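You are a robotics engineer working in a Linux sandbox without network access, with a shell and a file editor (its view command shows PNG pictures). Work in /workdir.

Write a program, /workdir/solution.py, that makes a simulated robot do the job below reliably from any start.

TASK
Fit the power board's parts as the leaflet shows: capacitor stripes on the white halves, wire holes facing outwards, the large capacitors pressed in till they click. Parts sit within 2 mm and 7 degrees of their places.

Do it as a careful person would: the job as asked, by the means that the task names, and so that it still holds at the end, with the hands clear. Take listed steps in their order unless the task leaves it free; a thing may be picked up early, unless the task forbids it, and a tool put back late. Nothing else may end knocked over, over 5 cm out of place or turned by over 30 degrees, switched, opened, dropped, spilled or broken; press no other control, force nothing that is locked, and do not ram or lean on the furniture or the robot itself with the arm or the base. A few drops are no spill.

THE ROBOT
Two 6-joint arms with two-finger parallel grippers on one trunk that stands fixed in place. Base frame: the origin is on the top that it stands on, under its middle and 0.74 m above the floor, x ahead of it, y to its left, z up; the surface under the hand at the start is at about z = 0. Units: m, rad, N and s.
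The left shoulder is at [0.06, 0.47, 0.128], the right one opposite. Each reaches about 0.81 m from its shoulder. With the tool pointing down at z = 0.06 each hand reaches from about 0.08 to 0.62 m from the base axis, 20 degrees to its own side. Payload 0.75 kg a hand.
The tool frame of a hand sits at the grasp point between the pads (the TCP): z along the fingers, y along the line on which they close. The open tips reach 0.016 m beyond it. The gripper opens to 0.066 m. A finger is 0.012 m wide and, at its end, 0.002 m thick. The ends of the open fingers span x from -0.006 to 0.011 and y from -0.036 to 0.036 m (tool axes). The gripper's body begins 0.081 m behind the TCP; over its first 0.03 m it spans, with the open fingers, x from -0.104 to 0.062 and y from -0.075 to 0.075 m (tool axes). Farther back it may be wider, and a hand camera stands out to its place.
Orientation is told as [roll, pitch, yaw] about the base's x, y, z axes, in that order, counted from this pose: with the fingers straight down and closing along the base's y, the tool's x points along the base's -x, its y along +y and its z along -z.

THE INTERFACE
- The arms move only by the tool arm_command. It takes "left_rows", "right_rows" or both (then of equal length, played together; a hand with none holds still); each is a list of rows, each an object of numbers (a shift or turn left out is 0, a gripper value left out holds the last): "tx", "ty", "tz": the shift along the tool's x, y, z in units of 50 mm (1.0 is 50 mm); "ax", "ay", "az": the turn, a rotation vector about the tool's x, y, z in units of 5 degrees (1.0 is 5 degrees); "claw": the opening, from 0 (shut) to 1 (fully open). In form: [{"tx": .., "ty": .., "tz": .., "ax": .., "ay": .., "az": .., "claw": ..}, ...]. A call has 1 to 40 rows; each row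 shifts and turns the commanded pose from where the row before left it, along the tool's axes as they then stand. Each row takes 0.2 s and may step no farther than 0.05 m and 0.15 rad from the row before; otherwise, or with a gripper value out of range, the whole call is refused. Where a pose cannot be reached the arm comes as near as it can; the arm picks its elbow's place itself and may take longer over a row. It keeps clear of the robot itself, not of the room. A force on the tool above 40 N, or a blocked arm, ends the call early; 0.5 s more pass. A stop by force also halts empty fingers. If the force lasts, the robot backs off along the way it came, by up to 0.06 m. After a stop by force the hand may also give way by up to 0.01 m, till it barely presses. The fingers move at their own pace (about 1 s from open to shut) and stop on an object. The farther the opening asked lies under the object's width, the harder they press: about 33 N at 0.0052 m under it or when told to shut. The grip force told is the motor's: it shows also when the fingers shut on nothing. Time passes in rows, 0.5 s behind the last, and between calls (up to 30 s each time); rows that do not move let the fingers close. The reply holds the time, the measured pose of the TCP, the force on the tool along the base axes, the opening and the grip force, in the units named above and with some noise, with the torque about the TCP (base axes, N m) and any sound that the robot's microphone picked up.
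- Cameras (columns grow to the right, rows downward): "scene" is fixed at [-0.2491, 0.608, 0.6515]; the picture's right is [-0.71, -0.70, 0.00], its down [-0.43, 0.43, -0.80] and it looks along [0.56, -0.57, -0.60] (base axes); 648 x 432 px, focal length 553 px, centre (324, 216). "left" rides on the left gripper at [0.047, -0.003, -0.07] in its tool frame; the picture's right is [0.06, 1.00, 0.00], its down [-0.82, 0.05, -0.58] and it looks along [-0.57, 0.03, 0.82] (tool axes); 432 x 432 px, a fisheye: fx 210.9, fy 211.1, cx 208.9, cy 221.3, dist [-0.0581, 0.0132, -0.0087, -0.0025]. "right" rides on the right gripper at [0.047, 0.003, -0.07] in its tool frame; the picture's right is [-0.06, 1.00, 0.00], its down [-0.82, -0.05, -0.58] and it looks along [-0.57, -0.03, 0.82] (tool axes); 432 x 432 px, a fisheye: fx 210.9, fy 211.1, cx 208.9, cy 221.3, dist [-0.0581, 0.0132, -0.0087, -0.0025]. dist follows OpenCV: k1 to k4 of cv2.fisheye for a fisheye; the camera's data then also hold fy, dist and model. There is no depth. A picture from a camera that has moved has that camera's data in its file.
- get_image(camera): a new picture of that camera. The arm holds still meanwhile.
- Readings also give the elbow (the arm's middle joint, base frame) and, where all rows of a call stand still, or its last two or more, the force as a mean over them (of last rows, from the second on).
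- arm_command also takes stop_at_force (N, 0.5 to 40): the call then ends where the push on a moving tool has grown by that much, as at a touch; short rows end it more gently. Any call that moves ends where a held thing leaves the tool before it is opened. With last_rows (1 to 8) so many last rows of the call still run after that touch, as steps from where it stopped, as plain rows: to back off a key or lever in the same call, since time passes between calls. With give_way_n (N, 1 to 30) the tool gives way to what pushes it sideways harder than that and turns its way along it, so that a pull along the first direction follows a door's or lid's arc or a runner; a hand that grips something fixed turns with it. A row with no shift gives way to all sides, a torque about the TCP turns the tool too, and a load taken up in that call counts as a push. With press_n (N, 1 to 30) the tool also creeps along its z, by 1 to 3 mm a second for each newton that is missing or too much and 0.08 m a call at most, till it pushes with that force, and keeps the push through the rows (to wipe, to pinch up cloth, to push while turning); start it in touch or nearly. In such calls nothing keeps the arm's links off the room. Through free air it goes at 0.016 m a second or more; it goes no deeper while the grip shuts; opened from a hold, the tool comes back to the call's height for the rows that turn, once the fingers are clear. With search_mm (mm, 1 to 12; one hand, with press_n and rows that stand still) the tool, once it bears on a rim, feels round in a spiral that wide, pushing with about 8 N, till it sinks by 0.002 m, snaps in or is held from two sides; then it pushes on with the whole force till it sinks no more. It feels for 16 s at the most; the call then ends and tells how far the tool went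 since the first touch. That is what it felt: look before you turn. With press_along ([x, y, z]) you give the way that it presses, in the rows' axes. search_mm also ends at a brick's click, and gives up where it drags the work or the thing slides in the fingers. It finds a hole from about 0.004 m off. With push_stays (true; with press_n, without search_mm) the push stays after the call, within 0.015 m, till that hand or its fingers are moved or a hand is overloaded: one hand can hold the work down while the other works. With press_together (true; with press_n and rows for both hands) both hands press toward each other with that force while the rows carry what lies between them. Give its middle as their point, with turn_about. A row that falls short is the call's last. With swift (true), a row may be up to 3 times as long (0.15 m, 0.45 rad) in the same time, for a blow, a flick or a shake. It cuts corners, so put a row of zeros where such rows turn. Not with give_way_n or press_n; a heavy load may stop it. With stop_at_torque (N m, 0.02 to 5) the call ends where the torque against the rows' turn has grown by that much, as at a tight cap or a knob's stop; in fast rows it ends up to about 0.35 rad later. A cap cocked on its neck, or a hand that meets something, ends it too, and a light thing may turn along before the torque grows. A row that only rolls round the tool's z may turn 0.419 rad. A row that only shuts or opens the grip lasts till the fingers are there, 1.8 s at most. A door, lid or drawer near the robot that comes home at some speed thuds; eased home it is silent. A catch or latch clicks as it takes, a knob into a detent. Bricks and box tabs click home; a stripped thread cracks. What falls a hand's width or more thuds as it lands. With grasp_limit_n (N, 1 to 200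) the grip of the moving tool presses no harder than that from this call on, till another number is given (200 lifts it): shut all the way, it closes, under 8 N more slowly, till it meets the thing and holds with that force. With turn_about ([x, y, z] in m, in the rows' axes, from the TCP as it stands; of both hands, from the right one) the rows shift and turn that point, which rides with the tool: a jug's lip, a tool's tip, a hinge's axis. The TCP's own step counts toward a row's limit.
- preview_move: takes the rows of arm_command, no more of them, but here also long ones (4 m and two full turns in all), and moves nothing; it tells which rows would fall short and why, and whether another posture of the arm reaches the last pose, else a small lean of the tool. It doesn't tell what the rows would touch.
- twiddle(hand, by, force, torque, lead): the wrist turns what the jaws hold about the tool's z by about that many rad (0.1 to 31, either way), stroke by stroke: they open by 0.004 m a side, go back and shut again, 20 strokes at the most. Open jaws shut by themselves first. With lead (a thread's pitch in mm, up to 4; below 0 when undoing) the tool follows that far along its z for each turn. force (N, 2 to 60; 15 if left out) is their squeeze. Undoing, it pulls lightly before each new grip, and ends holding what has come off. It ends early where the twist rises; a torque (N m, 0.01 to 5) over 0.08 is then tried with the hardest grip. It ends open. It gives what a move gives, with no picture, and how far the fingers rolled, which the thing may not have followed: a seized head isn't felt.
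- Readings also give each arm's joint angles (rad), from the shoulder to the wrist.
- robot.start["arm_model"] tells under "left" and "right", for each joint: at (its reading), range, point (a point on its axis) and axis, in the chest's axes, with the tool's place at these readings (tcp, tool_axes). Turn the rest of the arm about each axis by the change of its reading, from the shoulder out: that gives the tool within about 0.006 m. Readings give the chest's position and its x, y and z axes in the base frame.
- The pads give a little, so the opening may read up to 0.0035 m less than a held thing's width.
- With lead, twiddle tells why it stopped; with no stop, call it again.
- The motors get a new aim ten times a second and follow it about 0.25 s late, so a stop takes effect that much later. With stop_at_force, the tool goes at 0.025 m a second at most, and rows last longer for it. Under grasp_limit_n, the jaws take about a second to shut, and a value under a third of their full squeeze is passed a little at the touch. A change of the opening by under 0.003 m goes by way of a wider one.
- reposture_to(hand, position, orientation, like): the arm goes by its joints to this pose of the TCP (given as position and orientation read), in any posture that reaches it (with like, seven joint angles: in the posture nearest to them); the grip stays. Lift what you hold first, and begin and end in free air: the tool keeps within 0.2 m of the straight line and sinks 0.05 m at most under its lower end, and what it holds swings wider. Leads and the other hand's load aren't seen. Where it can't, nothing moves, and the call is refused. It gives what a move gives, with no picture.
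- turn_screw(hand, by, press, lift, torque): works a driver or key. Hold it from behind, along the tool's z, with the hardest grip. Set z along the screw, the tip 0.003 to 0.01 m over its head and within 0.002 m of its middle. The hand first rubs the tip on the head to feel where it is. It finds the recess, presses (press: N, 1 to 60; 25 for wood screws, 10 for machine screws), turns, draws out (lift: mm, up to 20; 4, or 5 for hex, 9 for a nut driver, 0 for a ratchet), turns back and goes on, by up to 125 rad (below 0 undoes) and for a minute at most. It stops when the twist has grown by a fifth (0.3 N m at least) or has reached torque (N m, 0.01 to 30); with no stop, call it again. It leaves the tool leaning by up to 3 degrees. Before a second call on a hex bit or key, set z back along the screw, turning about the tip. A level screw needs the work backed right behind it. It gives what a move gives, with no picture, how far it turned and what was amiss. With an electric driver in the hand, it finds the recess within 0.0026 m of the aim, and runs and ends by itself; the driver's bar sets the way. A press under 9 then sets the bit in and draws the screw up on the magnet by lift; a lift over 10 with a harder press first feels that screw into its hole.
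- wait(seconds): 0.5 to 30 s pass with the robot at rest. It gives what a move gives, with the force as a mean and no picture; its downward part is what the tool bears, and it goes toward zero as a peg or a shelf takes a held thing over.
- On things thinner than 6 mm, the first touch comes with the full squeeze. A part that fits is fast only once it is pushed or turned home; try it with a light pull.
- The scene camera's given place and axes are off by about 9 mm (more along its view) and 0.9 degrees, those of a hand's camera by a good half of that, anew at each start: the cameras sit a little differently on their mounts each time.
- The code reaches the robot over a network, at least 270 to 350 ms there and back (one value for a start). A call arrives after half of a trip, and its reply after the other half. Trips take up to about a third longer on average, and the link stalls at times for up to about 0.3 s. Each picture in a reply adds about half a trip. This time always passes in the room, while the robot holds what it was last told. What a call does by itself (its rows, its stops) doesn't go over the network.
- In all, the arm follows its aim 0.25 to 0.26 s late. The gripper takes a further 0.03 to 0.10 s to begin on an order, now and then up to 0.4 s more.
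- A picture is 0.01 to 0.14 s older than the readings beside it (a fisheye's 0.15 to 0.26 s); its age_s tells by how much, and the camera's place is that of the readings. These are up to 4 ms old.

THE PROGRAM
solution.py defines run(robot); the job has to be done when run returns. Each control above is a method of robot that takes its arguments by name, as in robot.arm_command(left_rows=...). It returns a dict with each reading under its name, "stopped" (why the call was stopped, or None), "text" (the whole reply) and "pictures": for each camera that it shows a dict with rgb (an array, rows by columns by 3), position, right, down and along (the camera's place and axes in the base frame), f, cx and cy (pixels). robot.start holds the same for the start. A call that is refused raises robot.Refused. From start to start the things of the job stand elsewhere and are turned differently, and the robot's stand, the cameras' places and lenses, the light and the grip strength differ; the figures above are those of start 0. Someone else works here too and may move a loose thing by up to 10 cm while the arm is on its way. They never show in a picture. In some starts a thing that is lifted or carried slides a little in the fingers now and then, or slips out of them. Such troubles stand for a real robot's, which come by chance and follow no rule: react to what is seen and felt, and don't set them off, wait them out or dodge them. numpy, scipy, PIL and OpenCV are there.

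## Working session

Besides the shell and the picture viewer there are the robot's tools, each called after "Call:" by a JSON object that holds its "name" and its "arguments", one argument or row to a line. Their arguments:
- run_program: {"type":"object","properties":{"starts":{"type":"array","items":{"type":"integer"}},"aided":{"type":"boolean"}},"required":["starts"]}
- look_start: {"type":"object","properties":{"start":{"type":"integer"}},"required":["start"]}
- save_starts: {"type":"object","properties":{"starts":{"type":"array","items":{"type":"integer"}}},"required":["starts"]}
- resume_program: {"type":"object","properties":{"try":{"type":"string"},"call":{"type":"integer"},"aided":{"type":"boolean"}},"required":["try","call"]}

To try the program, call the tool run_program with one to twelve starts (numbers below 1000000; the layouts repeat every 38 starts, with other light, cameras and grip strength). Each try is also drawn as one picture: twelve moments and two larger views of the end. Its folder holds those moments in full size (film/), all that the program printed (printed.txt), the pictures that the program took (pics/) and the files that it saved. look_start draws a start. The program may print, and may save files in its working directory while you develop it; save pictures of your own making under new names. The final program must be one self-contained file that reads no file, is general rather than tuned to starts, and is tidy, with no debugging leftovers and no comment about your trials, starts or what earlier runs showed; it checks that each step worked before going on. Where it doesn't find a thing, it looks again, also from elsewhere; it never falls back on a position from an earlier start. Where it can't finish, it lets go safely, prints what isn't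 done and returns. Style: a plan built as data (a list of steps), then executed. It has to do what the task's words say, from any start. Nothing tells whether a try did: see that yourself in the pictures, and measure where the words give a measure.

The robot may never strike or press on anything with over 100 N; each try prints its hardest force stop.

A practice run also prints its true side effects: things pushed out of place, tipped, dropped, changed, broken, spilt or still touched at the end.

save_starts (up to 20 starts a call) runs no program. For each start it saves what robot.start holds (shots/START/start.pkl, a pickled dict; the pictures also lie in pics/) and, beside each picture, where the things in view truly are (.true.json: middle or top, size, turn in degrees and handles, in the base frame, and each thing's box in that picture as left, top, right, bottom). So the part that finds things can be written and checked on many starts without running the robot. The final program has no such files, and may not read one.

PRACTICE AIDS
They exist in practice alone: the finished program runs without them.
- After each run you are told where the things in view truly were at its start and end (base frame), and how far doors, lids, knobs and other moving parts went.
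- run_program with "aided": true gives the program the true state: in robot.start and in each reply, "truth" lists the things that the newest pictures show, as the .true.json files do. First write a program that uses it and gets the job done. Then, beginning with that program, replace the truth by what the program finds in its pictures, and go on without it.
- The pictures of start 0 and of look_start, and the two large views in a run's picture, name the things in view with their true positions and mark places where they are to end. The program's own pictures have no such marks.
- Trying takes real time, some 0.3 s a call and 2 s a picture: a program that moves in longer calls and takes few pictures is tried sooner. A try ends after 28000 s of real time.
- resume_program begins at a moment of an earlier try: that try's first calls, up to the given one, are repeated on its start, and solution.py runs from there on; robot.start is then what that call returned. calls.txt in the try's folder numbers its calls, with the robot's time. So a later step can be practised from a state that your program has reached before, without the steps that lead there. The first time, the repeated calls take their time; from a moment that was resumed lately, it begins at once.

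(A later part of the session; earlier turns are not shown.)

```bash
cd /workdir; cat src/47_fit* src/50_survey*
```

```text
# ---------------------------------------------------------------- fitting models to pictures

DIRECTIONS = 8
TELLING = np.array([telling for _, _, telling in COLOURS.values()])


def tints(rgb, grey):
    """Log brightness, log red/green and log blue/green beside the table's grey."""
    red, green, blue = np.moveaxis(np.log((rgb + np.float32(10)) / (grey + 10).astype(np.float32)), -1, 0)
    return np.stack([(red + green + blue) / 3, red - green, blue - green], -1)


def likeness(tint, colour):
    """How well each pixel matches a colour, from 0 to 1."""
    mean, scatter = np.array(COLOURS[colour][:2], np.float32)
    away = (((tint - mean) / scatter) ** 2).sum(-1)
    return 1 / (1 + away * away * away / 20)


def turns(vectors):
    """The rotation matrices of many rotation vectors."""
    angle = np.maximum(np.linalg.norm(vectors, axis=-1), 1e-9)[:, None, None]
    K = np.cross(AXES, vectors[:, None]) / angle
    return AXES + np.sin(angle) * K + (1 - np.cos(angle)) * K @ K


def slopes(image):
    return cv2.Scharr(image, -1, 1, 0) / 32, cv2.Scharr(image, -1, 0, 1) / 32


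def crests(strength, across, level, least, allowed=True):
    """Where a strength peaks across its line: x, y, the normal, and a weight from 0 to 1."""
    least = np.maximum(least * level, 2.2 * np.percentile(strength, 30))
    y, x = np.nonzero((strength > least) & allowed)
    normal = np.c_[np.cos(across[y, x]), np.sin(across[y, x])]
    places, peak = np.c_[x, y], strength[y, x]
    before, after = sample(strength, places - normal), sample(strength, places + normal)
    places = places + normal * ((before - after) / np.minimum(before - 2 * peak + after, -1e-9) / 2)[:, None]
    return np.c_[places, normal, peak ** 2 / (peak ** 2 + (1.5 * least[y, x]) ** 2)][(peak >= before) & (peak > after)]


def edges_and_lines(rgb):
    """A picture's edge points and the points of its thin lines, as crests tells them."""
    level = cv2.GaussianBlur(rgb.mean(-1), (0, 0), 2) + 30
    gx, gy = slopes(cv2.GaussianBlur(rgb, (0, 0), 0.9))
    xx, xy, yy = ((a * b).mean(-1) for a, b in ((gx, gx), (gx, gy), (gy, gy)))
    edges = crests(np.sqrt((xx + yy + np.hypot(xx - yy, 2 * xy)) / 2), np.arctan2(2 * xy, xx - yy) / 2, level, 0.01)
    gx, gy = slopes(cv2.GaussianBlur(rgb.mean(-1), (0, 0), 1.1))
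    (xx, xy), (_, yy) = slopes(gx), slopes(gy)
    bend = (abs(xx + yy) + np.hypot(xx - yy, 2 * xy)) / 2
    across = np.arctan2(2 * xy, xx - yy) / 2 + np.pi / 2 * (xx + yy < 0)
    return edges, crests(bend, across, level, 0.003, np.hypot(gx, gy) < 1.3 * bend)


class Glimpse:
    """The piece of a picture around one place, redrawn without the lens' bend, with its features and colours.

    All is told in one frame: that of the room, or that of a tool. The picture may have slid
    by about `slide`. If it is `swayed`, its camera shares an unknown shift with other glimpses.
    """

    def __init__(self, view, centre, radius, slide, frame=np.eye(4), swayed=False, blockers=Solids()):
        camera = inverse(frame) @ view.pose
        self.eye, self.sway, self.slide = camera[:3, 3], swayed * frame[:3, :3].T, slide
        self.distance = np.linalg.norm(centre - self.eye)
        along = (centre - self.eye) / self.distance
        right = unit(np.cross(camera[:3, 1], along))
        self.axes = np.stack([right, np.cross(along, right), along], 1)
        self.focal = 1.25 * view.focal[0]
        self.half = int(min(self.focal * radius / self.distance, 170))
        grid = np.arange(-self.half, self.half + 1) / self.focal
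        rays = unit(np.stack(np.broadcast_arrays(grid, grid[:, None], 1.0), -1)) @ self.axes.T
        uv = view.pixels(self.eye + rays, camera).astype(np.float32)
        self.rgb = cv2.remap(view.rgb.astype(np.float32), uv, None, cv2.INTER_CUBIC).clip(0, 255)
        tint = tints(cv2.GaussianBlur(self.rgb, (0, 0), 0.8), view.grey)
        self.matches = np.stack([likeness(tint, colour) * (1 + telling) - 1 for colour, (_, _, telling) in COLOURS.items()])
        coarse = rays[::3, ::3]
        blockers = (view.blockers + blockers).at(inverse(frame))
        depth = blockers.in_cone(self.eye, along, 1.5 * self.half / self.focal).first_hit(self.eye, coarse.reshape(-1, 3))
        depth = np.minimum(depth.reshape(coarse.shape[:2]), 9) * view.shows(uv[::3, ::3])
        depth[[0, -1]] = depth[:, [0, -1]] = 0
        self.depth = cv2.erode(depth, np.ones((2, 2)), anchor=(0, 0)) / MM
        edges, lines = edges_and_lines(self.rgb)
        self.features = np.vstack([[[1e4, 1e4, 1, 0, 0]], edges, lines]).astype(np.float32)
        self.nearest = np.stack(self._lookups(edges, 1) + self._lookups(lines, 1 + len(edges)))

    def _lookups(self, features, first):
        """For each direction and pixel, the number of the nearest feature that runs about that way."""
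        size, maps = 2 * self.half + 1, []
        x, y = np.rint(features[:, :2]).clip(0, size - 1).astype(int).T
        for angle in np.arange(DIRECTIONS) * np.pi / DIRECTIONS:
            chosen = np.nonzero(abs(features[:, 2:4] @ [np.cos(angle), np.sin(angle)]) > np.cos(27 * DEG))[0]
            numbers = np.zeros((size, size), np.int32)
            numbers[y[chosen], x[chosen]] = chosen + first
            labels = cv2.distanceTransformWithLabels((numbers == 0).astype(np.uint8), cv2.DIST_L2, 3,
                                                     labelType=cv2.DIST_LABEL_PIXEL)[1]
            maps.append(np.r_[0, numbers[numbers > 0]].astype(np.int32)[labels])
        return maps

    def closeness(self, reach):
        """For each direction and pixel, how near and strong a feature is, from 0 to 1."""
        x, y, _, _, weight = self.features.T
        steps = np.arange(2 * self.half + 1, dtype=np.float32)
        squared = (x[self.nearest] - steps) ** 2 + (y[self.nearest] - steps[:, None]) ** 2
        return weight[self.nearest] / (1 + squared / reach ** 2) ** 2

    def project(self, X):
        """The pixels of points in the view's axes (mm), and whether nothing blocks them."""
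        uv = X[..., :2] * (self.focal / np.maximum(X[..., 2:], 1)) + self.half
        cells = uv.clip(0, 2 * self.half).astype(int) // 3
        return uv, self.depth[cells[..., 1], cells[..., 0]] > np.sqrt((X * X).sum(-1)) - 1.5

    def edge_points(self, model, R, eyes):
        """The edge points in sight, for the model's turns into this view and the eye's places in the model's
        frame: the guess's number, the place, the pixel, the normal, the lookup, the length and the sort."""
        points, directions, lengths, sorts, seen = model.outline(eyes)
        X = (points - eyes[:, None]) @ R.transpose(0, 2, 1)
        uv, free = self.project(X)
        h, n = np.nonzero(seen & free)
        X, T, sorts = X[h, n], (directions.astype(np.float32) @ R.transpose(0, 2, 1))[h, n], sorts[h, n]
        run = T[:, :2] - X[:, :2] / X[:, 2:] * T[:, 2:]
        short = np.hypot(run[:, 0], run[:, 1]) + 1e-6
        normal = np.c_[-run[:, 1], run[:, 0]] / short[:, None]
        sector = np.rint(np.arctan2(normal[:, 1], normal[:, 0]) * DIRECTIONS / np.pi).astype(int) % DIRECTIONS
        return h, X, uv[h, n], normal, sector + DIRECTIONS * (sorts == PIN), lengths[n] * short * self.focal / X[:, 2], sorts

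    def pair(self, uv, normal, lookup):
        """Pairs edge points with features: the miss across the edge, the whole distance, and a weight."""
        x, y = np.rint(uv).astype(int).T
        feature = self.features[self.nearest[lookup, y, x]]
        way = feature[:, :2] - uv
        miss = (way * normal).sum(1)
        distance = np.maximum(abs(miss), np.hypot(way[:, 0], way[:, 1]) - 0.8)
        return miss, distance, feature[:, 4] * (normal * feature[:, 2:4]).sum(1) ** 8

    def surface_points(self, model, R, eyes):
        """The surface points in sight: the guess's number, the pixel, the colour and the area."""
        points, normals, areas, colours = model.faces
        facing = eyes @ normals.T - (points * normals).sum(1)
        h, n = np.nonzero(facing > 0)
        ways = eyes[h] - points[n]
        X = -np.einsum("pij,pj->pi", R[h], ways)
        uv, free = self.project(X)
        free &= ~model.covered(points[n], ways)
        h, n = h[free], n[free]
        return h, uv[free], colours[n], areas[n] * facing[h, n] * self.focal ** 2 / X[free, 2] ** 3


class Fits:
    """Many guesses at one part's pose, which are drawn towards the edges in some glimpses.

    A guess has these unknowns: a turn and a shift, the cameras' common sway, and each picture's slide.
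    """

    AREA_WORTH = 0.12
    PULL = np.array([0.5, 1.0, 1.0, 1.5])
    WORTH = np.array([0.8, 1.0, 1.5, 3.0])
    EXPECTED = np.array([0.25, 0.4, 0.35, 0.15])

    def __init__(self, kind, glimpses, R, centre, doubt, sway=3 * MM):
        """Doubt tells how far the turns about and the shifts along the frame's axes may be off."""
        self.kind, self.glimpses, self.R = kind, glimpses, np.array(R, float).reshape(-1, 3, 3)
        count = len(self.R)
        others = np.r_[[sway] * 3, np.repeat([glimpse.slide for glimpse in glimpses], 2)]
        self.firmness = np.c_[np.broadcast_to(doubt, (count, 6)), np.tile(others, (count, 1))] ** -2.0
        self.centre, self.strayed = np.broadcast_to(centre, (count, 3)).copy(), np.zeros_like(self.firmness)
        self.bonus, self.score, self.share = np.zeros((3, count))

    def keep(self, index):
        for name in ("R", "centre", "firmness", "strayed", "bonus", "score", "share"):
            setattr(self, name, getattr(self, name)[index])
        return self

    def vary(self, changes):
        """Replaces each guess by copies of it that are turned in their own axes."""
        count = len(self.R)
        self.keep(np.repeat(np.arange(count), len(changes)))
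        self.R = self.R @ np.tile(changes, (count, 1, 1))
        return self

    def shake(self, copies, angle, distance):
        """Replaces each guess by itself and by copies that are a little off, as far as the doubts allow."""
        count = len(self.R)
        self.keep(np.repeat(np.arange(count), copies))
        spread = np.minimum(np.repeat([angle, distance], 3), self.firmness[:, :6] ** -0.5)
        steps = np.random.default_rng(0).normal(size=spread.shape) * spread * (np.arange(count * copies) % copies > 0)[:, None]
        self.strayed[:, 9:] *= ~steps.any(1)[:, None]
        return self._move(np.c_[steps, 0 * self.strayed[:, 6:]])

    def _move(self, steps):
        self.R, self.centre, self.strayed = turns(steps[:, :3]) @ self.R, self.centre + steps[:, 3:6], self.strayed + steps
        return self

    def pose(self, i=0):
        return pose(self.R[i], self.centre[i] - self.R[i] @ self.kind.middle)

    def stance(self, number):
        """The guesses as one glimpse sees them: model, turns and the eye's places in the model's frame (mm)."""
        glimpse, slid = self.glimpses[number], self.strayed[:, 9 + 2 * number:11 + 2 * number]
        way = glimpse.eye + self.strayed[:, 6:9] @ glimpse.sway.T - slid @ glimpse.axes[:, :2].T - self.centre
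        eyes = (np.einsum("hij,hi->hj", self.R, way) + self.kind.middle) / MM
        return self.kind.model, (glimpse.axes.T @ self.R).astype(np.float32), eyes.astype(np.float32)

    def scan(self, shifts, count):
        """Moves each guess by the one of these shifts that suits it best, and keeps that many guesses."""
        guesses = len(self.R)
        score = self.bonus[:, None] - ((self.strayed[:, None, 3:6] + shifts) ** 2 * self.firmness[:, None, 3:6]).sum(-1)
        for number, glimpse in enumerate(self.glimpses):
            slid = np.rint(shifts @ glimpse.axes[:, :2] * glimpse.focal / glimpse.distance).astype(int)
            rim = abs(slid).max() + 1
            maps = np.concatenate([glimpse.closeness(4.0 * 0.14 / glimpse.distance), glimpse.matches])
            maps = np.pad(maps, ((0, 0), (rim, rim), (rim, rim)))
            steps = np.array([1, maps.shape[2]])
            h, _, uv, _, lookup, length, sort = glimpse.edge_points(*self.stance(number))
            g, spots, colour, area = glimpse.surface_points(*self.stance(number))
            score -= np.bincount(h, length * (self.WORTH * self.EXPECTED)[sort], guesses)[:, None]
            places = (np.rint(np.vstack([uv, spots])).astype(int) + rim) @ steps + np.r_[lookup, colour + 2 * DIRECTIONS] * maps[0].size
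            worth = np.r_[length * self.WORTH[sort], area * self.AREA_WORTH].astype(np.float32)
            table = csr_array((worth, (np.r_[h, g], places)), (guesses, maps.size))
            score += np.stack([table @ np.roll(maps.ravel(), -step) for step in slid @ steps], 1)
        steps = np.zeros_like(self.strayed)
        steps[:, 3:6] = shifts[score.argmax(1)]
        return self._move(steps).keep(np.argsort(-score.max(1))[:count])

    def draw(self, *reaches):
        """One step for each reach: the distance in pixels up to which a feature pulls."""
        count, size = self.strayed.shape
        damping = np.diag(np.r_[[0.25] * 3, [0.006] * (size - 3)] ** -2.0)
        for reach in reaches:
            A, b = self.firmness[:, :, None] * np.eye(size), -self.firmness * self.strayed
            for number, glimpse in enumerate(self.glimpses):
                model, R, eyes = self.stance(number)
                h, X, uv, normal, lookup, length, sort = glimpse.edge_points(model, R, eyes)
                miss, distance, weight = glimpse.pair(uv, normal, lookup)
                slope = np.c_[normal, -(normal * X[:, :2]).sum(1) / X[:, 2]] * (glimpse.focal / X[:, 2:] / MM)
                lever = X * MM - np.einsum("hij,hj->hi", R, self.kind.middle - eyes * MM)[h]
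                push, twist = slope @ glimpse.axes.T, np.cross(lever, slope) @ glimpse.axes.T
                weight = weight * length * self.PULL[sort] / (1 + (distance / reach) ** 2) ** 2
                rows = np.zeros((count, np.bincount(h, minlength=1).max() + 1, 12))
                rows[h, np.arange(len(h)) - np.searchsorted(h, h)] = (
                    np.c_[twist, push, -push @ glimpse.sway, slope[:, :2], miss] * (np.sqrt(weight / 6) / max(reach / 2, 0.6))[:, None])
                product, used = rows.transpose(0, 2, 1) @ rows, np.r_[:9, 9 + 2 * number:11 + 2 * number]
                A[:, used[:, None], used] += product[:, :11, :11]
                b[:, used] += product[:, :11, 11]
            self._move(np.linalg.solve(A + damping, b[..., None])[..., 0])
        return self

    def rank(self, reach, count):
        """Scores the guesses and keeps that many of the best, leaving out those that are alike."""
        score, most = self.bonus - (self.firmness * self.strayed ** 2).sum(1), 1e-6
        for number, glimpse in enumerate(self.glimpses):
            h, _, uv, normal, lookup, length, sort = glimpse.edge_points(*self.stance(number))
            _, distance, weight = glimpse.pair(uv, normal, lookup)
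            found, length = weight * np.exp(-(distance / reach) ** 2), length * self.WORTH[sort]
            score = score + np.bincount(h, length * (found - self.EXPECTED[sort]), len(score))
            most = most + np.bincount(h, length * (1 - self.EXPECTED[sort]), len(score))
            h, uv, colour, area = glimpse.surface_points(*self.stance(number))
            x, y = np.rint(uv).astype(int).T
            score = score + self.AREA_WORTH * np.bincount(h, area * glimpse.matches[colour, y, x], len(score))
            most = most + self.AREA_WORTH * np.bincount(h, area * TELLING[colour], len(score))
        self.score, self.share, kept = score, score / most, []
        for i in np.argsort(-score):
            turned, away = np.einsum("hij,ij->h", self.R[kept], self.R[i]), abs(self.centre[kept] - self.centre[i])
            if not ((turned > 2.98) & (away.max(1, initial=0) < 0.002)).any():
                kept.append(i)
            if len(kept) == count:
                break
        return self.keep(kept)


# ---------------------------------------------------------------- finding things on the table

BLOCK_TOP = 0.012
HALF_TURNS = np.array([AXES, rz(np.pi), rx(np.pi), ry(np.pi)])
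SPINS = np.array([flip @ spin for flip in HALF_TURNS[::2] for spin in ROUND])
FLAT = np.array([spin @ R for R in (AXES, rx(np.pi), *(r(a * DEG) for r in (rx, ry) for a in (90, -90))) for spin in ROUND])
ASLANT = np.array([heading @ ry(tilt * DEG) @ spin
                   for spin in ROUND[:12:2] for tilt in (20, 45, 70, 90) for heading in ROUND[::2]])
HOLDER = (box((-120, 120), (-72, 72), (-22, 0.5)) + box((-120, -98), (-72, 72), (0, 6)) + box((98, 120), (-72, 72), (0, 6)))
STAND = prism(rectangle((0, 195), (-211, 211), 0), rectangle((128, 195), (-211, 211), 267))

# The colours by which the parts stand out from the table.
SIGNS = {
    ("yellow",): ["film capacitor"],
    ("sky",): ["screw terminal"],
    ("blue",): ["transformer"],
    ("purple",): ["small capacitor"],
    ("bright",): ["power relay"],
    ("black", "copper"): ["buzzer", "choke", "heat sink", "large capacitor"],
}


def alike(name):
    """The kinds that have the same colour as this one."""
    return next(names for names in SIGNS.values() if name in names)


def disc(radius, step, axes=(0, 1)):
    """Shifts that fill a disc in the plane of two axes."""
    steps = np.arange(-round(radius / step), round(radius / step) + 1) * step
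    return np.array([(a, b) for a in steps for b in steps if np.hypot(a, b) < radius + step / 2]) @ AXES[list(axes)]


def fit_resting(kind, glimpses, centre, floors):
    """The likeliest pose of a part that lies, stands or leans near a point."""
    R = FLAT[np.r_[0, 24, 96:120]] if kind.round else FLAT
    upright = R[R[:, 2, 2] > 0.9]
    sunk = [floor for floor in floors if floor > 0]
    heights = [floor + kind.lowest(R) for floor in floors] + [np.full(len(upright), floor + kind.middle[2]) for floor in sunk]
    R, heights = np.vstack([R] * len(floors) + [upright] * len(sunk)), np.concatenate(heights)
    flat = Fits(kind, glimpses, R, centre * [1, 1, 0] + heights[:, None] * UP, [0.02, 0.02, 0.5, 0.01, 0.01, 0.0007])
    flat.bonus = -40.0 * (R[:, 2, 2] < -0.9)
    flat.scan(disc(0.012, 0.002), 30).draw(3, 2).scan(disc(0.0045, 0.0015), 20).draw(2, 1.5).rank(1.5, 6)
    if kind.round:
        flat.vary(ROUND).draw(3, 2).rank(1.5, 10)
    flat.shake(4, 0.08, 0.0015).draw(2, 1.5, 1.2, 1).rank(1, 8)
    if flat.share[0] < -0.1:
        return flat
    R = ASLANT[:36] if kind.round else ASLANT
    aslant = Fits(kind, glimpses, R, centre * [1, 1, 0] + (min(floors) + kind.lowest(R))[:, None] * UP, [0.5] * 3 + [0.01, 0.01, 0.004])
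    aslant.scan(disc(0.012, 0.002), 30).draw(5, 3, 2).scan(disc(0.0045, 0.0015), 20).draw(3, 2).rank(1.8, 3)
    aslant.vary(SPINS if kind.round else CUBE)
    aslant.bonus = -40.0 * (aslant.R[:, 2, 2] < -0.3)
    aslant.draw(3, 2).rank(1.5, 6).shake(5, 0.08, 0.002).draw(2.5, 1.5, 1.2, 1).rank(1, 8)
    return aslant if aslant.score[0] > 1.12 * abs(flat.score[0]) + 5 else flat


def fit_held(kind, glimpses, guess):
    """The likeliest pose of a part between the pads, in the tool's frame. It may have slid, or be the other way round."""
    swings = np.array([ry(angle * DEG) @ guess[:3, :3] for angle in (0, -12, 12, -25, 25, -45, 45, 90)])
    fits = Fits(kind, glimpses, swings, moved(guess, kind.middle) * [1, 0, 1], [0.1, 0.2, 0.1, 0.005, 0.0007, 0.005])
    fits.vary(HALF_TURNS[::2] if kind.round else HALF_TURNS).shake(2, 0, 0)
    fits.strayed[:, 6:9] = np.random.default_rng(0).normal(size=(len(fits.R), 3)) * 0.002
    fits.scan(disc(0.008, 0.002, (0, 2)), 24).draw(6, 4, 3, 2).rank(1.8, 3)
    fits.vary(SPINS if kind.round else HALF_TURNS).draw(3, 2).rank(1.5, 4)
    return fits.shake(4, 0.06, 0.001).draw(2, 1.5, 1.2, 1, 0.8).rank(1, 4)


class Mosaic:
    """The table from above, put together from pictures on a level plane."""

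    STEP = 0.0025
    XS, YS = np.arange(-0.08, 0.7, STEP), np.arange(-0.68, 0.58, STEP)

    def __init__(self, views, height):
        self.points = np.stack(np.broadcast_arrays(self.XS[:, None], self.YS, height), -1)
        colours, weights = np.zeros(self.points.shape), np.zeros(self.points.shape[:2])
        for view in views:
            near = np.linalg.norm(self.points - view.pose[:3, 3], axis=-1) < 0.42
            points = self.points[near]
            weight = view.worth(points)
            colours[near] += weight[:, None] * sample(view.rgb.astype(np.float32), view.pixels(points)) / view.grey
            weights[near] += weight
        self.seen = weights > 0.1
        colours = np.where(self.seen[..., None], colours / np.maximum(weights, 0.1)[..., None], 1)
        self.tint = tints(140 * colours, np.full(3, 140.0)).astype(np.float32)

    def blocks(self, colour):
        """The pose and half sizes (mm) of each big rectangle of a colour."""
        mask = cv2.morphologyEx((likeness(self.tint, colour) > 0.5).astype(np.uint8), cv2.MORPH_OPEN, np.ones((5, 5)))
        mask = cv2.morphologyEx(mask, cv2.MORPH_CLOSE, np.ones((3, 3)))
        for outline in cv2.findContours(mask, cv2.RETR_EXTERNAL, cv2.CHAIN_APPROX_SIMPLE)[0]:
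            if cv2.contourArea(outline) * self.STEP ** 2 > 0.006:
                (x, y), sizes, angle = cv2.minAreaRect(np.ascontiguousarray(outline[..., ::-1]))
                middle = (self.XS[0] + x * self.STEP, self.YS[0] + y * self.STEP, 0)
                yield pose(rz(angle * DEG), middle), np.array(sizes) * self.STEP / MM / 2 + 1

    def stands(self):
        """The poses of the leaflets' stands, found by the edges of their pale feet."""
        light = cv2.GaussianBlur(self.tint[..., 0], (0, 0), 1)
        pale = cv2.dilate(light * (abs(self.tint[..., 1]) < 0.12), np.ones((7, 7))) > 0.12
        dy, dx = (np.clip(g, -0.05, 0.05) * cv2.erode(self.seen.astype(np.float32), np.ones((5, 5))) * pale for g in slopes(light))
        yaws, scores = np.arange(-6, 6.1, 0.5) * DEG, []
        for yaw in yaws:
            front, sides = np.zeros((2, 181, 181), np.float32)
            corners = np.array([(0.12, -0.21, 0), (0, -0.21, 0), (0, 0.21, 0), (0.12, 0.21, 0)]) @ rz(yaw).T
            ends = np.rint(corners[:, 1::-1] / self.STEP + 90).astype(int).tolist()
            for kernel, i, value in ((sides, 0, 1), (front, 1, 1), (sides, 2, -1)):
                cv2.line(kernel, ends[i], ends[i + 1], value)
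            scores.append(sum(cv2.filter2D(g, -1, k, borderType=cv2.BORDER_CONSTANT) for g, k in ((dx, front), (dy, sides))))
        scores = np.array(scores) * ((self.XS > 0.42) & (self.XS < 0.62))[:, None]
        while scores.max() > 2:
            k, i, j = np.unravel_index(scores.argmax(), scores.shape)
            yield pose(rz(yaws[k]), (self.XS[i], self.YS[j], 0))
            scores[..., abs(self.YS - self.YS[j]) < 0.48] = 0

    def sign(self, colours):
        """How much each place looks like one of these colours. All that isn't pink amid pink counts as black."""
        signs = [likeness(self.tint, colour) for colour in colours]
        if "black" in colours:
            pink = cv2.GaussianBlur(likeness(self.tint, "pink"), (0, 0), 0.7)
            signs.append(cv2.morphologyEx(pink, cv2.MORPH_BLACKHAT, np.ones((15, 15))))
        return cv2.morphologyEx(np.max(signs, 0), cv2.MORPH_TOPHAT, np.ones((27, 27)))


def find_fixtures(views):
    """The parts' blocks, and the solid things on which no part of this job lies."""
    mosaic = Mosaic(views, BLOCK_TOP)
    blocks = together(box((-a, a), (-b, b), (0, 12)).at(M) for M, (a, b) in mosaic.blocks("pink"))
    foreign = together(STAND.at(M) for M in Mosaic(views, 0.003).stands())
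    for M, (a, b) in mosaic.blocks("steel blue"):
        foreign += (box((-a, a), (-b, b), (0, 12)) + box((12 - a, a - 12), (12 - b, b - 12), (0, 42))).at(M)
    return blocks, foreign


def best_views(views, point, count):
    """Good pictures of a point that look from different sides."""
    worth = np.array([view.worth(point[None])[0] for view in views])
    sights = unit(np.array([point - view.pose[:3, 3] for view in views]))
    chosen = []
    while len(chosen) < count and worth.max() > 0.5:
        chosen.append(views[worth.argmax()])
        worth = worth * np.minimum(np.arccos(np.minimum(sights @ sights[worth.argmax()], 1)) / 0.5, 1) ** 2
    return chosen


def identify(views, point, names, floors, blockers=Solids()):
    """The part near a point: the likeliest of these kinds, with the odds of each."""
    glimpses = [Glimpse(view, point, 0.046, MM, blockers=blockers) for view in views]
    options = [fit_resting(KINDS[name], glimpses, point, floors) for name in names]
    best = max(options, key=lambda fits: fits.score[0] * abs(fits.share[0]))
    part = Part(best.kind, best.pose())
    part.odds = {fits.kind.name: fits.share[0] * (1 if fits is best else 0.7) for fits in options}
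    return part


def find_parts(views, names, floors_at):
    """All that may be a part of these kinds. floors_at tells the heights on which one may lie at a point."""
    mosaics, options, found = [Mosaic(views, height) for height in (0.013, 0.027)], [], []
    for colours, kinds in SIGNS.items():
        sign = cv2.GaussianBlur(np.max([mosaic.sign(colours) for mosaic in mosaics], 0), (0, 0), 2)
        peaks = (sign == cv2.dilate(sign, np.ones((11, 11)))) & (sign > 0.4)
        kinds = [name for name in kinds if name in names]
        for point in filter(floors_at, mosaics[0].points[peaks]):
            chosen = best_views(views, point, 3)
            if kinds and chosen:
                options.append(identify(chosen, point, kinds, floors_at(point)))
    for part in sorted(options, key=lambda part: -part.certainty * np.sqrt(part.kind.radius)):
        if part.certainty > 0.05 and floors_at(part.centre) and part.solids().gap(together(p.solids() for p in found)) > -0.004:
            found.append(part)
    return found
```

```bash
cd /workdir; cat src/60_cell* src/62_bench* src/65_grasps*
```

```text
# ---------------------------------------------------------------- the two arms in the room

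class Trouble(Exception):
    """A step did not work out."""


def leaning(tilt, azimuth):
    """The turn that tips the upright by tilt towards an azimuth."""
    return rz(azimuth) @ ry(tilt) @ rz(-azimuth)


def effort(a, b):
    """How long the way between two postures is, roughly in seconds."""
    return np.linalg.norm((b - a) * [2, 2, 1.5, 0.8, 1, 0.8])


SIGHT = ry(-10 * DEG) @ UP
LOOKS = [(tilt, leaning(tilt * DEG, azimuth * DEG) @ pointing(yaw * DEG))
         for tilt in (0, 15, 30, 45) for azimuth in range(0, 360 if tilt else 1, 45) for yaw in range(0, 360, 45)]
UNSEEN = (prism(rectangle((430, 800), (-800, 300), 0), rectangle((625, 800), (-800, 300), 270))
          + box((-100, 900), (-500, 600), (0, 55)))


class Cell:
    """Both arms, and what is known of the things around them."""

    def __init__(self, robot):
        self.robot = robot
        self.arms = [Arm(side, robot) for side in SIDE]
        self.fixtures, self.screens = UNSEEN, Solids()
        self.parts = []

    def other(self, arm):
        return self.arms[1 - self.arms.index(arm)]

    def solids(self, holder=None, without=None):
        """The parts that an arm holds, or else those that no arm holds."""
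        return together(part.solids() for part in self.parts if part.holder is holder and part is not without)

    def scenery(self, without=None):
        return TABLE + POST + self.fixtures + self.solids(None, without)

    def carried(self, arm, opening=0.0):
        return hand(max(opening, arm.opening)) + self.solids(arm)

    def body(self, arm):
        return together(arm.bodies(arm.at, self.carried(arm))) + arm.base

    def look(self, arm):
        """A picture from an arm's camera, with the robot and the fixtures known to block its sight."""
        view, other = arm.look(), self.other(arm)
        view.block((fingers(arm.opening) + PALM[[0, 2, 3]]).at(arm.here()) + arm.bodies(arm.at, Solids())[1])
        view.block(together(other.bodies(other.at, hand(other.opening))) + arm.base + other.base + POST + self.screens)
        return view

    def travel(self, arm, goal, opening=None, rest=0):
        """Takes an arm to a posture by a clear way. The other one makes room if it has to."""
        other, carried = self.other(arm), self.carried(arm, opening or 0.0)
        way = None
        if clearance(arm, goal, carried, self.body(other)) > 0.002:
            way = find_way(arm, goal, carried, self.scenery() + self.body(other))
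        if way is None and not self.solids(other).corners.size and effort(other.at, self.parking(other)) > 0.2 and effort(goal, self.parking(arm)) > 0.2:
            self.park(other)
            way = find_way(arm, goal, carried, self.scenery() + self.body(other))
        if way is None:
            raise Trouble(f"no clear way for the {arm.side} arm")
        stopped = arm.follow(way, opening, rest)["stopped"]
        if stopped:
            raise Trouble(f"the {arm.side} arm was stopped on its way: {stopped}")

    @staticmethod
    def parking(arm):
        return arm.joints(pose(pointing(), (0.27, 0.37 * SIDE[arm.side], 0.2)))

    def park(self, arm):
        if effort(arm.at, self.parking(arm)) > 0.2:
            self.travel(arm, self.parking(arm))

    def viewpoints(self, arm, target, distance, shun=()):
        """Free postures that show a point to an arm's camera from above, but unlike the shunned views."""
        options, before = [], [unit(target - view.pose[:3, 3]) for view in shun]
        for tilt, R in LOOKS:
            sight = R @ SIGHT
            q = arm.reach(pose(R, target - sight * distance - R @ arm.mount[:3, 3]))
            if q is not None:
                alike = sum(max(0.0, 45 - np.arccos(min(sight @ d, 1.0)) / DEG) for d in before)
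                options.append((effort(arm.at, q) + 3 * np.arccos(-sight[2]) ** 2 + 0.02 * tilt + 0.15 * alike, q))
        scenery, carried = self.scenery(), self.carried(arm, FULL_OPENING)
        for _, q in sorted(options, key=lambda option: option[0]):
            if clearance(arm, q, carried, scenery) > 0.012:
                yield q

    def look_at(self, arm, target, distance, shun=()):
        """A picture of a point from about that far, taken with the fingers wide open, or None."""
        for farther in (1, 1.3):
            for q in self.viewpoints(arm, np.array(target), distance * farther, shun):
                self.travel(arm, q, FULL_OPENING, rest=2)
                return self.look(arm)
        return None

    def nearest_arm(self, point):
        return min(self.arms, key=lambda arm: np.linalg.norm(arm.shoulder - point))


# ---------------------------------------------------------------- looking round

# Yaw, pitch and roll (degrees), distance and aim beside the board's middle (m), for the right arm.
CALIBRATION_POSES = [(150, 20, 0, 0.09, 0, -0.04), (110, -10, 15, 0.11, 0, 0.02), (70, 25, -20, 0.1, -0.02, -0.04),
                     (30, -15, 20, 0.09, 0.02, 0), (0, 10, 0, 0.13, 0, -0.03), (20, 30, 10, 0.08, 0, -0.05),
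                     (-80, 0, 35, 0.1, 0, -0.03)]
# Points that spread over each arm's half of the table, for the left arm.
SURVEY_POINTS = [(0.34, 0.08), (0.48, 0.08), (0.48, 0.24), (0.48, 0.4), (0.34, 0.42), (0.34, 0.24),
                 (0.2, 0.36), (0.2, 0.22), (0.06, 0.24), (0.12, 0.08)]
WORK_AREA = box((-50, 680), (-440, 565), (-10, 100))
SURE = 0.25


def speck(point):
    return box((0, 1), (0, 1), (7, 8)).at(shift(*point[:2]))


class Bench(Cell):
    """Finds the board, the fixtures and the parts."""

    def __init__(self, robot):
        super().__init__(robot)
        self.calibration, self.blocks, self.foreign = None, Solids(), Solids()

    @property
    def board(self):
        return self.calibration.board

    def board_aims(self):
        """Points at which to look for the board, the likeliest first."""
        if self.calibration:
            return [self.board[:3, 3]] * 4
        guesses = board_guesses(View(self.robot.get_image(camera="scene")["pictures"]["scene"]))
        return [M[:3, 3] for M in guesses[:1]] + [(x, y, BOARD_TOP) for x in (0.25, 0.36) for y in (0, 0.12, -0.12)]

    def sight_board(self, arm):
        """Takes pictures till one shows the board's holes."""
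        aims, shun = self.board_aims(), []
        for _ in range(10):
            view = self.look_at(arm, aims[0], 0.19, shun) if aims else None
            guesses = board_guesses(view) if view else []
            for guess in guesses:
                calibration = self.calibration or Calibration(self.arms, guess)
                if calibration.add(view, 0.06 if self.calibration else 0.02):
                    self.calibration = calibration
                    return
            aims, shun = [M[:3, 3] for M in guesses[:1]] + aims[1:], shun[-1:] + [view] * bool(view)
        raise Trouble(f"the {arm.side} camera did not find the board")

    def calibration_postures(self, arm):
        """Postures that show the board from many sides. The tool leans where the board is far."""
        for yaw, pitch, roll, distance, dx, dy in CALIBRATION_POSES:
            for lean in (0, 8, 16, 24):
                R = rx(arm.sign * lean * DEG) @ pointing(arm.sign * yaw * DEG, pitch * DEG, arm.sign * roll * DEG)
                point = self.board[:3, 3] + (dx, arm.sign * dy, 0) - R @ ry(-27 * DEG) @ UP * distance
                q = arm.reach(pose(R, np.maximum(point, (-1, -1, 0.085))))
                if q is not None and clearance(arm, q, self.carried(arm), self.scenery()) > -0.006:
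                    yield q
                    break

    def calibrate(self):
        """Learns the board's pose and the arms' errors from views of the board."""
        for arm in self.arms:
            self.park(arm)
        for arm in self.arms:
            self.sight_board(arm)
            count = 1
            for q in self.calibration_postures(arm):
                self.travel(arm, q, rest=3)
                count += self.calibration.add(arm.look(), 0.03 if count < 2 else 0.014)
            self.park(arm)
            if count < 3:
                raise Trouble(f"the {arm.side} camera saw too little of the board")

    def floors_at(self, point):
        """The heights on which a part may lie at a point: none where it can't be one of this job's."""
        here = speck(point)
        mounts = column(62, (0, 90)) + together(
            (column(122, (-128, 0)) + box((-250, 0), (-118, 118), (-128, 0))).at(shift(*arm.shoulder)) for arm in self.arms)
        if WORK_AREA.gap(here) > 0 or (self.foreign + mounts).gap(here) < -0.002:
            return []
        rooms = {BLOCK_TOP: self.blocks.gap(here), BOARD_TOP: HOLDER.at(self.board).gap(here)}
        beneath = [height for height, room in rooms.items() if room < 0.012]
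        reach = abs(moved(inverse(self.board), point)[:2]) - (0.1, 0.05)
        return beneath if reach.max() < 0 else [0.0] + beneath

    def pictures_of(self, points, distance):
        views = [self.look_at(self.nearest_arm((x, y, 0)), (x, y, 0), distance) for x, y in points]
        return [view for view in views if view]

    def survey(self):
        """Looks over the whole table for the fixtures and the loose parts."""
        views = []
        for arm in self.arms:
            views += self.pictures_of([(x, y * SIDE[arm.side]) for x, y in SURVEY_POINTS], 0.24)
            self.park(arm)
        if not self.blocks.corners.size:
            self.blocks, self.foreign = find_fixtures(views)
            self.fixtures = self.screens = HOLDER.at(self.board) + self.blocks + self.foreign
            for view in views:
                view.block(self.screens)
        holder = HOLDER.at(self.board)
        self.renew(views, list(KINDS), lambda point: holder.gap(speck(point)) > -0.002)

    def search(self, name, point):
        """Looks round a point for the parts that look like one kind."""
        steps = np.array([(0, 0), (0.08, 0), (0, 0.08), (-0.08, 0), (0, -0.08)])
        views = self.pictures_of(np.clip(point[:2] + steps, (0.05, -0.4), (0.55, 0.5)), 0.2)
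        self.renew(views, alike(name), lambda other: np.linalg.norm((other - point)[:2]) < 0.18)

    def renew(self, views, names, covered):
        """Replaces the loose parts of these kinds in a region by those that the pictures show."""
        self.parts = [part for part in self.parts if not (part.loose and part.kind.name in names and covered(part.centre))]
        known, holder = self.solids(), HOLDER.at(self.board)
        for part in find_parts(views, names, lambda point: covered(point) and known.gap(speck(point)) > 0 and self.floors_at(point)):
            on_board = holder.gap(speck(part.centre)) < -0.002
            if part.solids().gap(known) > -0.004 and (part.certainty > SURE or not on_board):
                self.parts.append(part)

    def examine(self, part):
        """Takes a close look at what may be a part, and notes what is there instead of it."""
        self.parts.remove(part)
        neighbours, point = self.solids(), part.centre
        self.parts.append(part)
        views = []
        for _ in range(2):
            views += filter(None, [self.look_at(self.nearest_arm(point), point, 0.14, views)])
        self.parts.remove(part)
        if views:
            found = identify(views, point, alike(part.kind.name), self.floors_at(point) or [0.0], neighbours)
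            if found.certainty > SURE:
                found.odds = {found.kind.name: found.certainty}
                self.parts.append(found)
                return found
        return None

    def locate(self, name, wanted):
        """A loose part of a kind, of which so many are left: the leftmost. It looks ever wider for one."""
        lost = []
        for widen in (lambda: [self.search(name, point) for point in lost], self.survey, None):
            while hopes := sorted((part for part in self.parts if part.loose and part.odds.get(name, 0) > 0.05),
                                  key=lambda part: -part.odds[name]):
                part = max([part for part in hopes[:wanted] if part.odds[name] > SURE] or hopes[:1], key=lambda part: part.centre[1])
                found = self.examine(part)
                if found and found.kind.name == name:
                    return found
                if not found and part.certainty > SURE:
                    lost.append(part.centre)
            if widen:
                widen()
        raise Trouble(f"no {name} was found")


# ---------------------------------------------------------------- ways to hold a part

STAND_OFF = shift(z=-0.04)
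LIFTED = shift(z=0.04)
PAD_POINTS = np.array([(x, 0, z) for x in (1, 5, 9) for z in (15, 11, 7, 3, -1, -5)]) * MM


@dataclass(eq=False)
class Grasp:
    """The tool's pose in a part's frame, the part's width between the pads, and how poor a hold that is."""
    pose: np.ndarray
    width: float
    cost: float = 0.0
    plain: bool = False

    @cached_property
    def shut(self):
        return hand(self.width).at(self.pose)

    @cached_property
    def ajar(self):
        return hand(self.width + 0.009).at(self.pose)


def make_grasp(kind, spin, lean, flip, height, back):
    """Fingers that close along a spin of the part's x, lean about that line, and stop short of a point of its axis."""
    across, side, _ = rz(spin * DEG).T
    width, depth = kind.size[:2] if kind.round else abs(np.array([across, side])) @ kind.size
    along = -np.cos(lean * DEG) * UP - np.sin(lean * DEG) * side
    R = np.stack([np.cross(flip * across, along), flip * across, along], 1)
    G = pose(R, UP * height - along * back - R @ PAD)
    pad = moved(G, PAD_POINTS)
    touching = (abs(pad @ side) < (0.005 if kind.round else depth / 2)) & (pad[:, 2] > 0) & (pad[:, 2] < kind.shoulder)
    cost = 1 - touching.mean() + back / (0.005 if kind.round else 0.02) + max(height - 0.012, 0) / 0.05
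    return Grasp(G, width, cost, plain=spin % 90 == 0 and lean % 45 == 0)


@lru_cache(maxsize=1)
def grasps_of(kind):
    """Ways to hold a kind of part. Each is a list of grasps that reach less and less far over it."""
    heights = np.linspace(0.005, kind.shoulder - 0.005, 2 + int(kind.shoulder / 0.015))
    return [[make_grasp(kind, spin, lean, flip, height, back * MM) for back in (0, 1.2, 2.4, 3.6)]
            for spin in range(0, 180, 30 if kind.round else 90) for lean in range(-180, 180, 15)
            for flip in (1, -1) for height in heights]


def tilt_of(tool):
    return np.arccos(np.clip(-tool[2, 2], -1, 1))


def crowding(room, enough):
    """The cost of having less than enough room."""
    return 2 * max(0.0, 1 - room / enough) ** 2


def strain(q):
    """The cost of a posture that is near the end of a joint's range."""
    return 0.5 * (np.maximum(0, 1 - np.minimum(q - EASY_LOW, EASY_HIGH - q) / 0.25) ** 2).sum()


@dataclass
class Hold:
    """An arm's grasp in a chain from hand to hand, with the cost so far."""
    cost: float
    arm: Arm
    grasp: Grasp
    before: "Hold" = None
    opening: float = 0.0

    def chain(self):
        return (self.before.chain() if self.before else []) + [self]


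class Route:
    """Finds the holds, from hand to hand, that bring a part from where it is to its place."""

    PASSING = 3.0

    def __init__(self, cell, part, goals, shunned=()):
        self.cell, self.part, self.shunned = cell, part, shunned
        self.fixed = TABLE + POST + cell.fixtures
        self.others = cell.solids(None, part)
        self.spin = np.eye(4)
        if part.kind.round:
            closing = part.pose[1, :3] if part.holder else np.cross(part.pose[2, :3], UP)
            self.spin = pose(rz(np.arctan2(closing[1], closing[0])))
        self.goals = [goal @ self.spin for goal in goals]
        foot = part.centre[2] - part.kind.lowest(part.pose[None, :3, :3])[0]
        self.rest = shift(z=-foot * (abs(foot) < 0.004)) @ part.pose @ self.spin

    def picking(self, arm, grasp):
        """The hold that picks the part up in this way, or None."""
        tool = self.rest @ grasp.pose
        if tilt_of(tool) > 55 * DEG or fingers(grasp.width + 0.007).at(tool).bounds[0][:, 2].min() < 0.0012:
            return None
        postures = [arm.reach(M) for M in (tool, tool @ STAND_OFF, LIFTED @ tool)]
        if any(q is None for q in postures):
            return None
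        cost = grasp.cost + 0.8 * (tilt_of(tool) / (45 * DEG)) ** 2 + strain(postures[0])
        cost += sum(2 for side, M in self.shunned if side == arm.side and apart(M, tool)[1] < 25 * DEG)
        options = []
        for margin, penalty in ((0.006, 0), (0.003, 0.5)):
            opening = grasp.width + 2 * margin
            front = arm.bodies(postures[0], hand(opening))[0]
            firm, loose = front.gap(self.fixed[1:]), front.gap(self.others)
            if firm > 0.0008 and loose > -0.003:
                options.append(Hold(cost + penalty + crowding(firm, 0.003) + crowding(loose, 0.003), arm, grasp, None, opening))
            if min(firm, loose) > 0.003:
                break
        return min(options, key=lambda hold: hold.cost, default=None)

    def placing(self, arm, grasp):
        """The cost of fitting the part with this grasp, and the part's pose for it."""
        options = [(np.inf, None)]
        for goal in self.goals:
            tool = goal @ grasp.pose
            q = arm.reach(tool) if tilt_of(tool) < 50 * DEG else None
            if q is not None and arm.reach(LIFTED @ tool) is not None:
                room = clearance(arm, q, hand(grasp.width + 0.005), self.fixed + self.others)
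                if room > 0.0005:
                    cost = 3.5 * (tilt_of(tool) / (45 * DEG)) ** 2 + crowding(room, 0.004) + strain(q)
                    options.append((cost, goal @ inverse(self.spin)))
        return min(options, key=lambda option: option[0])

    def starts(self):
        """The holds to begin with, the best first."""
        if self.part.holder:
            arm = self.part.holder
            return [Hold(0.0, arm, Grasp(inverse(self.part.pose @ self.spin), arm.opening + MM))]
        holds = [next(filter(None, (self.picking(arm, grasp) for grasp in grasps)), None)
                 for arm in self.cell.arms for grasps in grasps_of(self.part.kind)]
        return sorted(filter(None, holds), key=lambda hold: hold.cost)

    def passed(self, holds, arm, grasp):
        """The hold that takes the part over from the best of these holds, or None."""
        best = None
        for hold in holds:
            cost = hold.cost + self.PASSING + grasp.cost
            if best and cost >= best.cost:
                break
            parallel = hold.grasp.pose[:3, 2] @ grasp.pose[:3, 2]
            if hold.arm is not arm and parallel < 0.3:
                room = hold.grasp.shut.gap(grasp.ajar)
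                room = room if room < 0.001 else min(room, hold.grasp.ajar.gap(grasp.shut))
                cost += crowding(room, 0.006) + parallel ** 2
                if room > 0.001 and (not best or cost < best.cost):
                    best = Hold(cost, arm, grasp, hold, grasp.width + 0.009)
        return best

    def find(self):
        """The cheapest chain of up to three holds, or an empty one."""
        holds, grasps = self.starts(), [grasps[0] for grasps in grasps_of(self.part.kind)]
        cost, best = min(((hold.cost + self.placing(hold.arm, hold.grasp)[0], hold) for hold in holds),
                         key=lambda option: option[0], default=(np.inf, None))
        ends = None
        for passes in (1, 2):
            if not holds or cost < holds[0].cost + self.PASSING + 0.5:
                break
            ends = ends or sorted(((self.placing(arm, grasp)[0] + grasp.cost, arm, grasp)
                                   for arm in self.cell.arms for grasp in grasps), key=lambda end: end[0])
            for rest, arm, grasp in ends:
                last = self.passed([hold for hold in holds if hold.cost + self.PASSING + rest < cost], arm, grasp)
                if last and last.cost - grasp.cost + rest < cost:
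                    cost, best = last.cost - grasp.cost + rest, last
            if passes == 1 and cost > holds[0].cost + 2 * self.PASSING + 1:
                holds = [self.passed(holds[:60], arm, grasp) for arm in self.cell.arms for grasp in grasps if grasp.plain]
                holds = sorted(filter(None, holds), key=lambda hold: hold.cost)
            else:
                break
        self.cost = cost
        return best.chain() if np.isfinite(cost) else []
```

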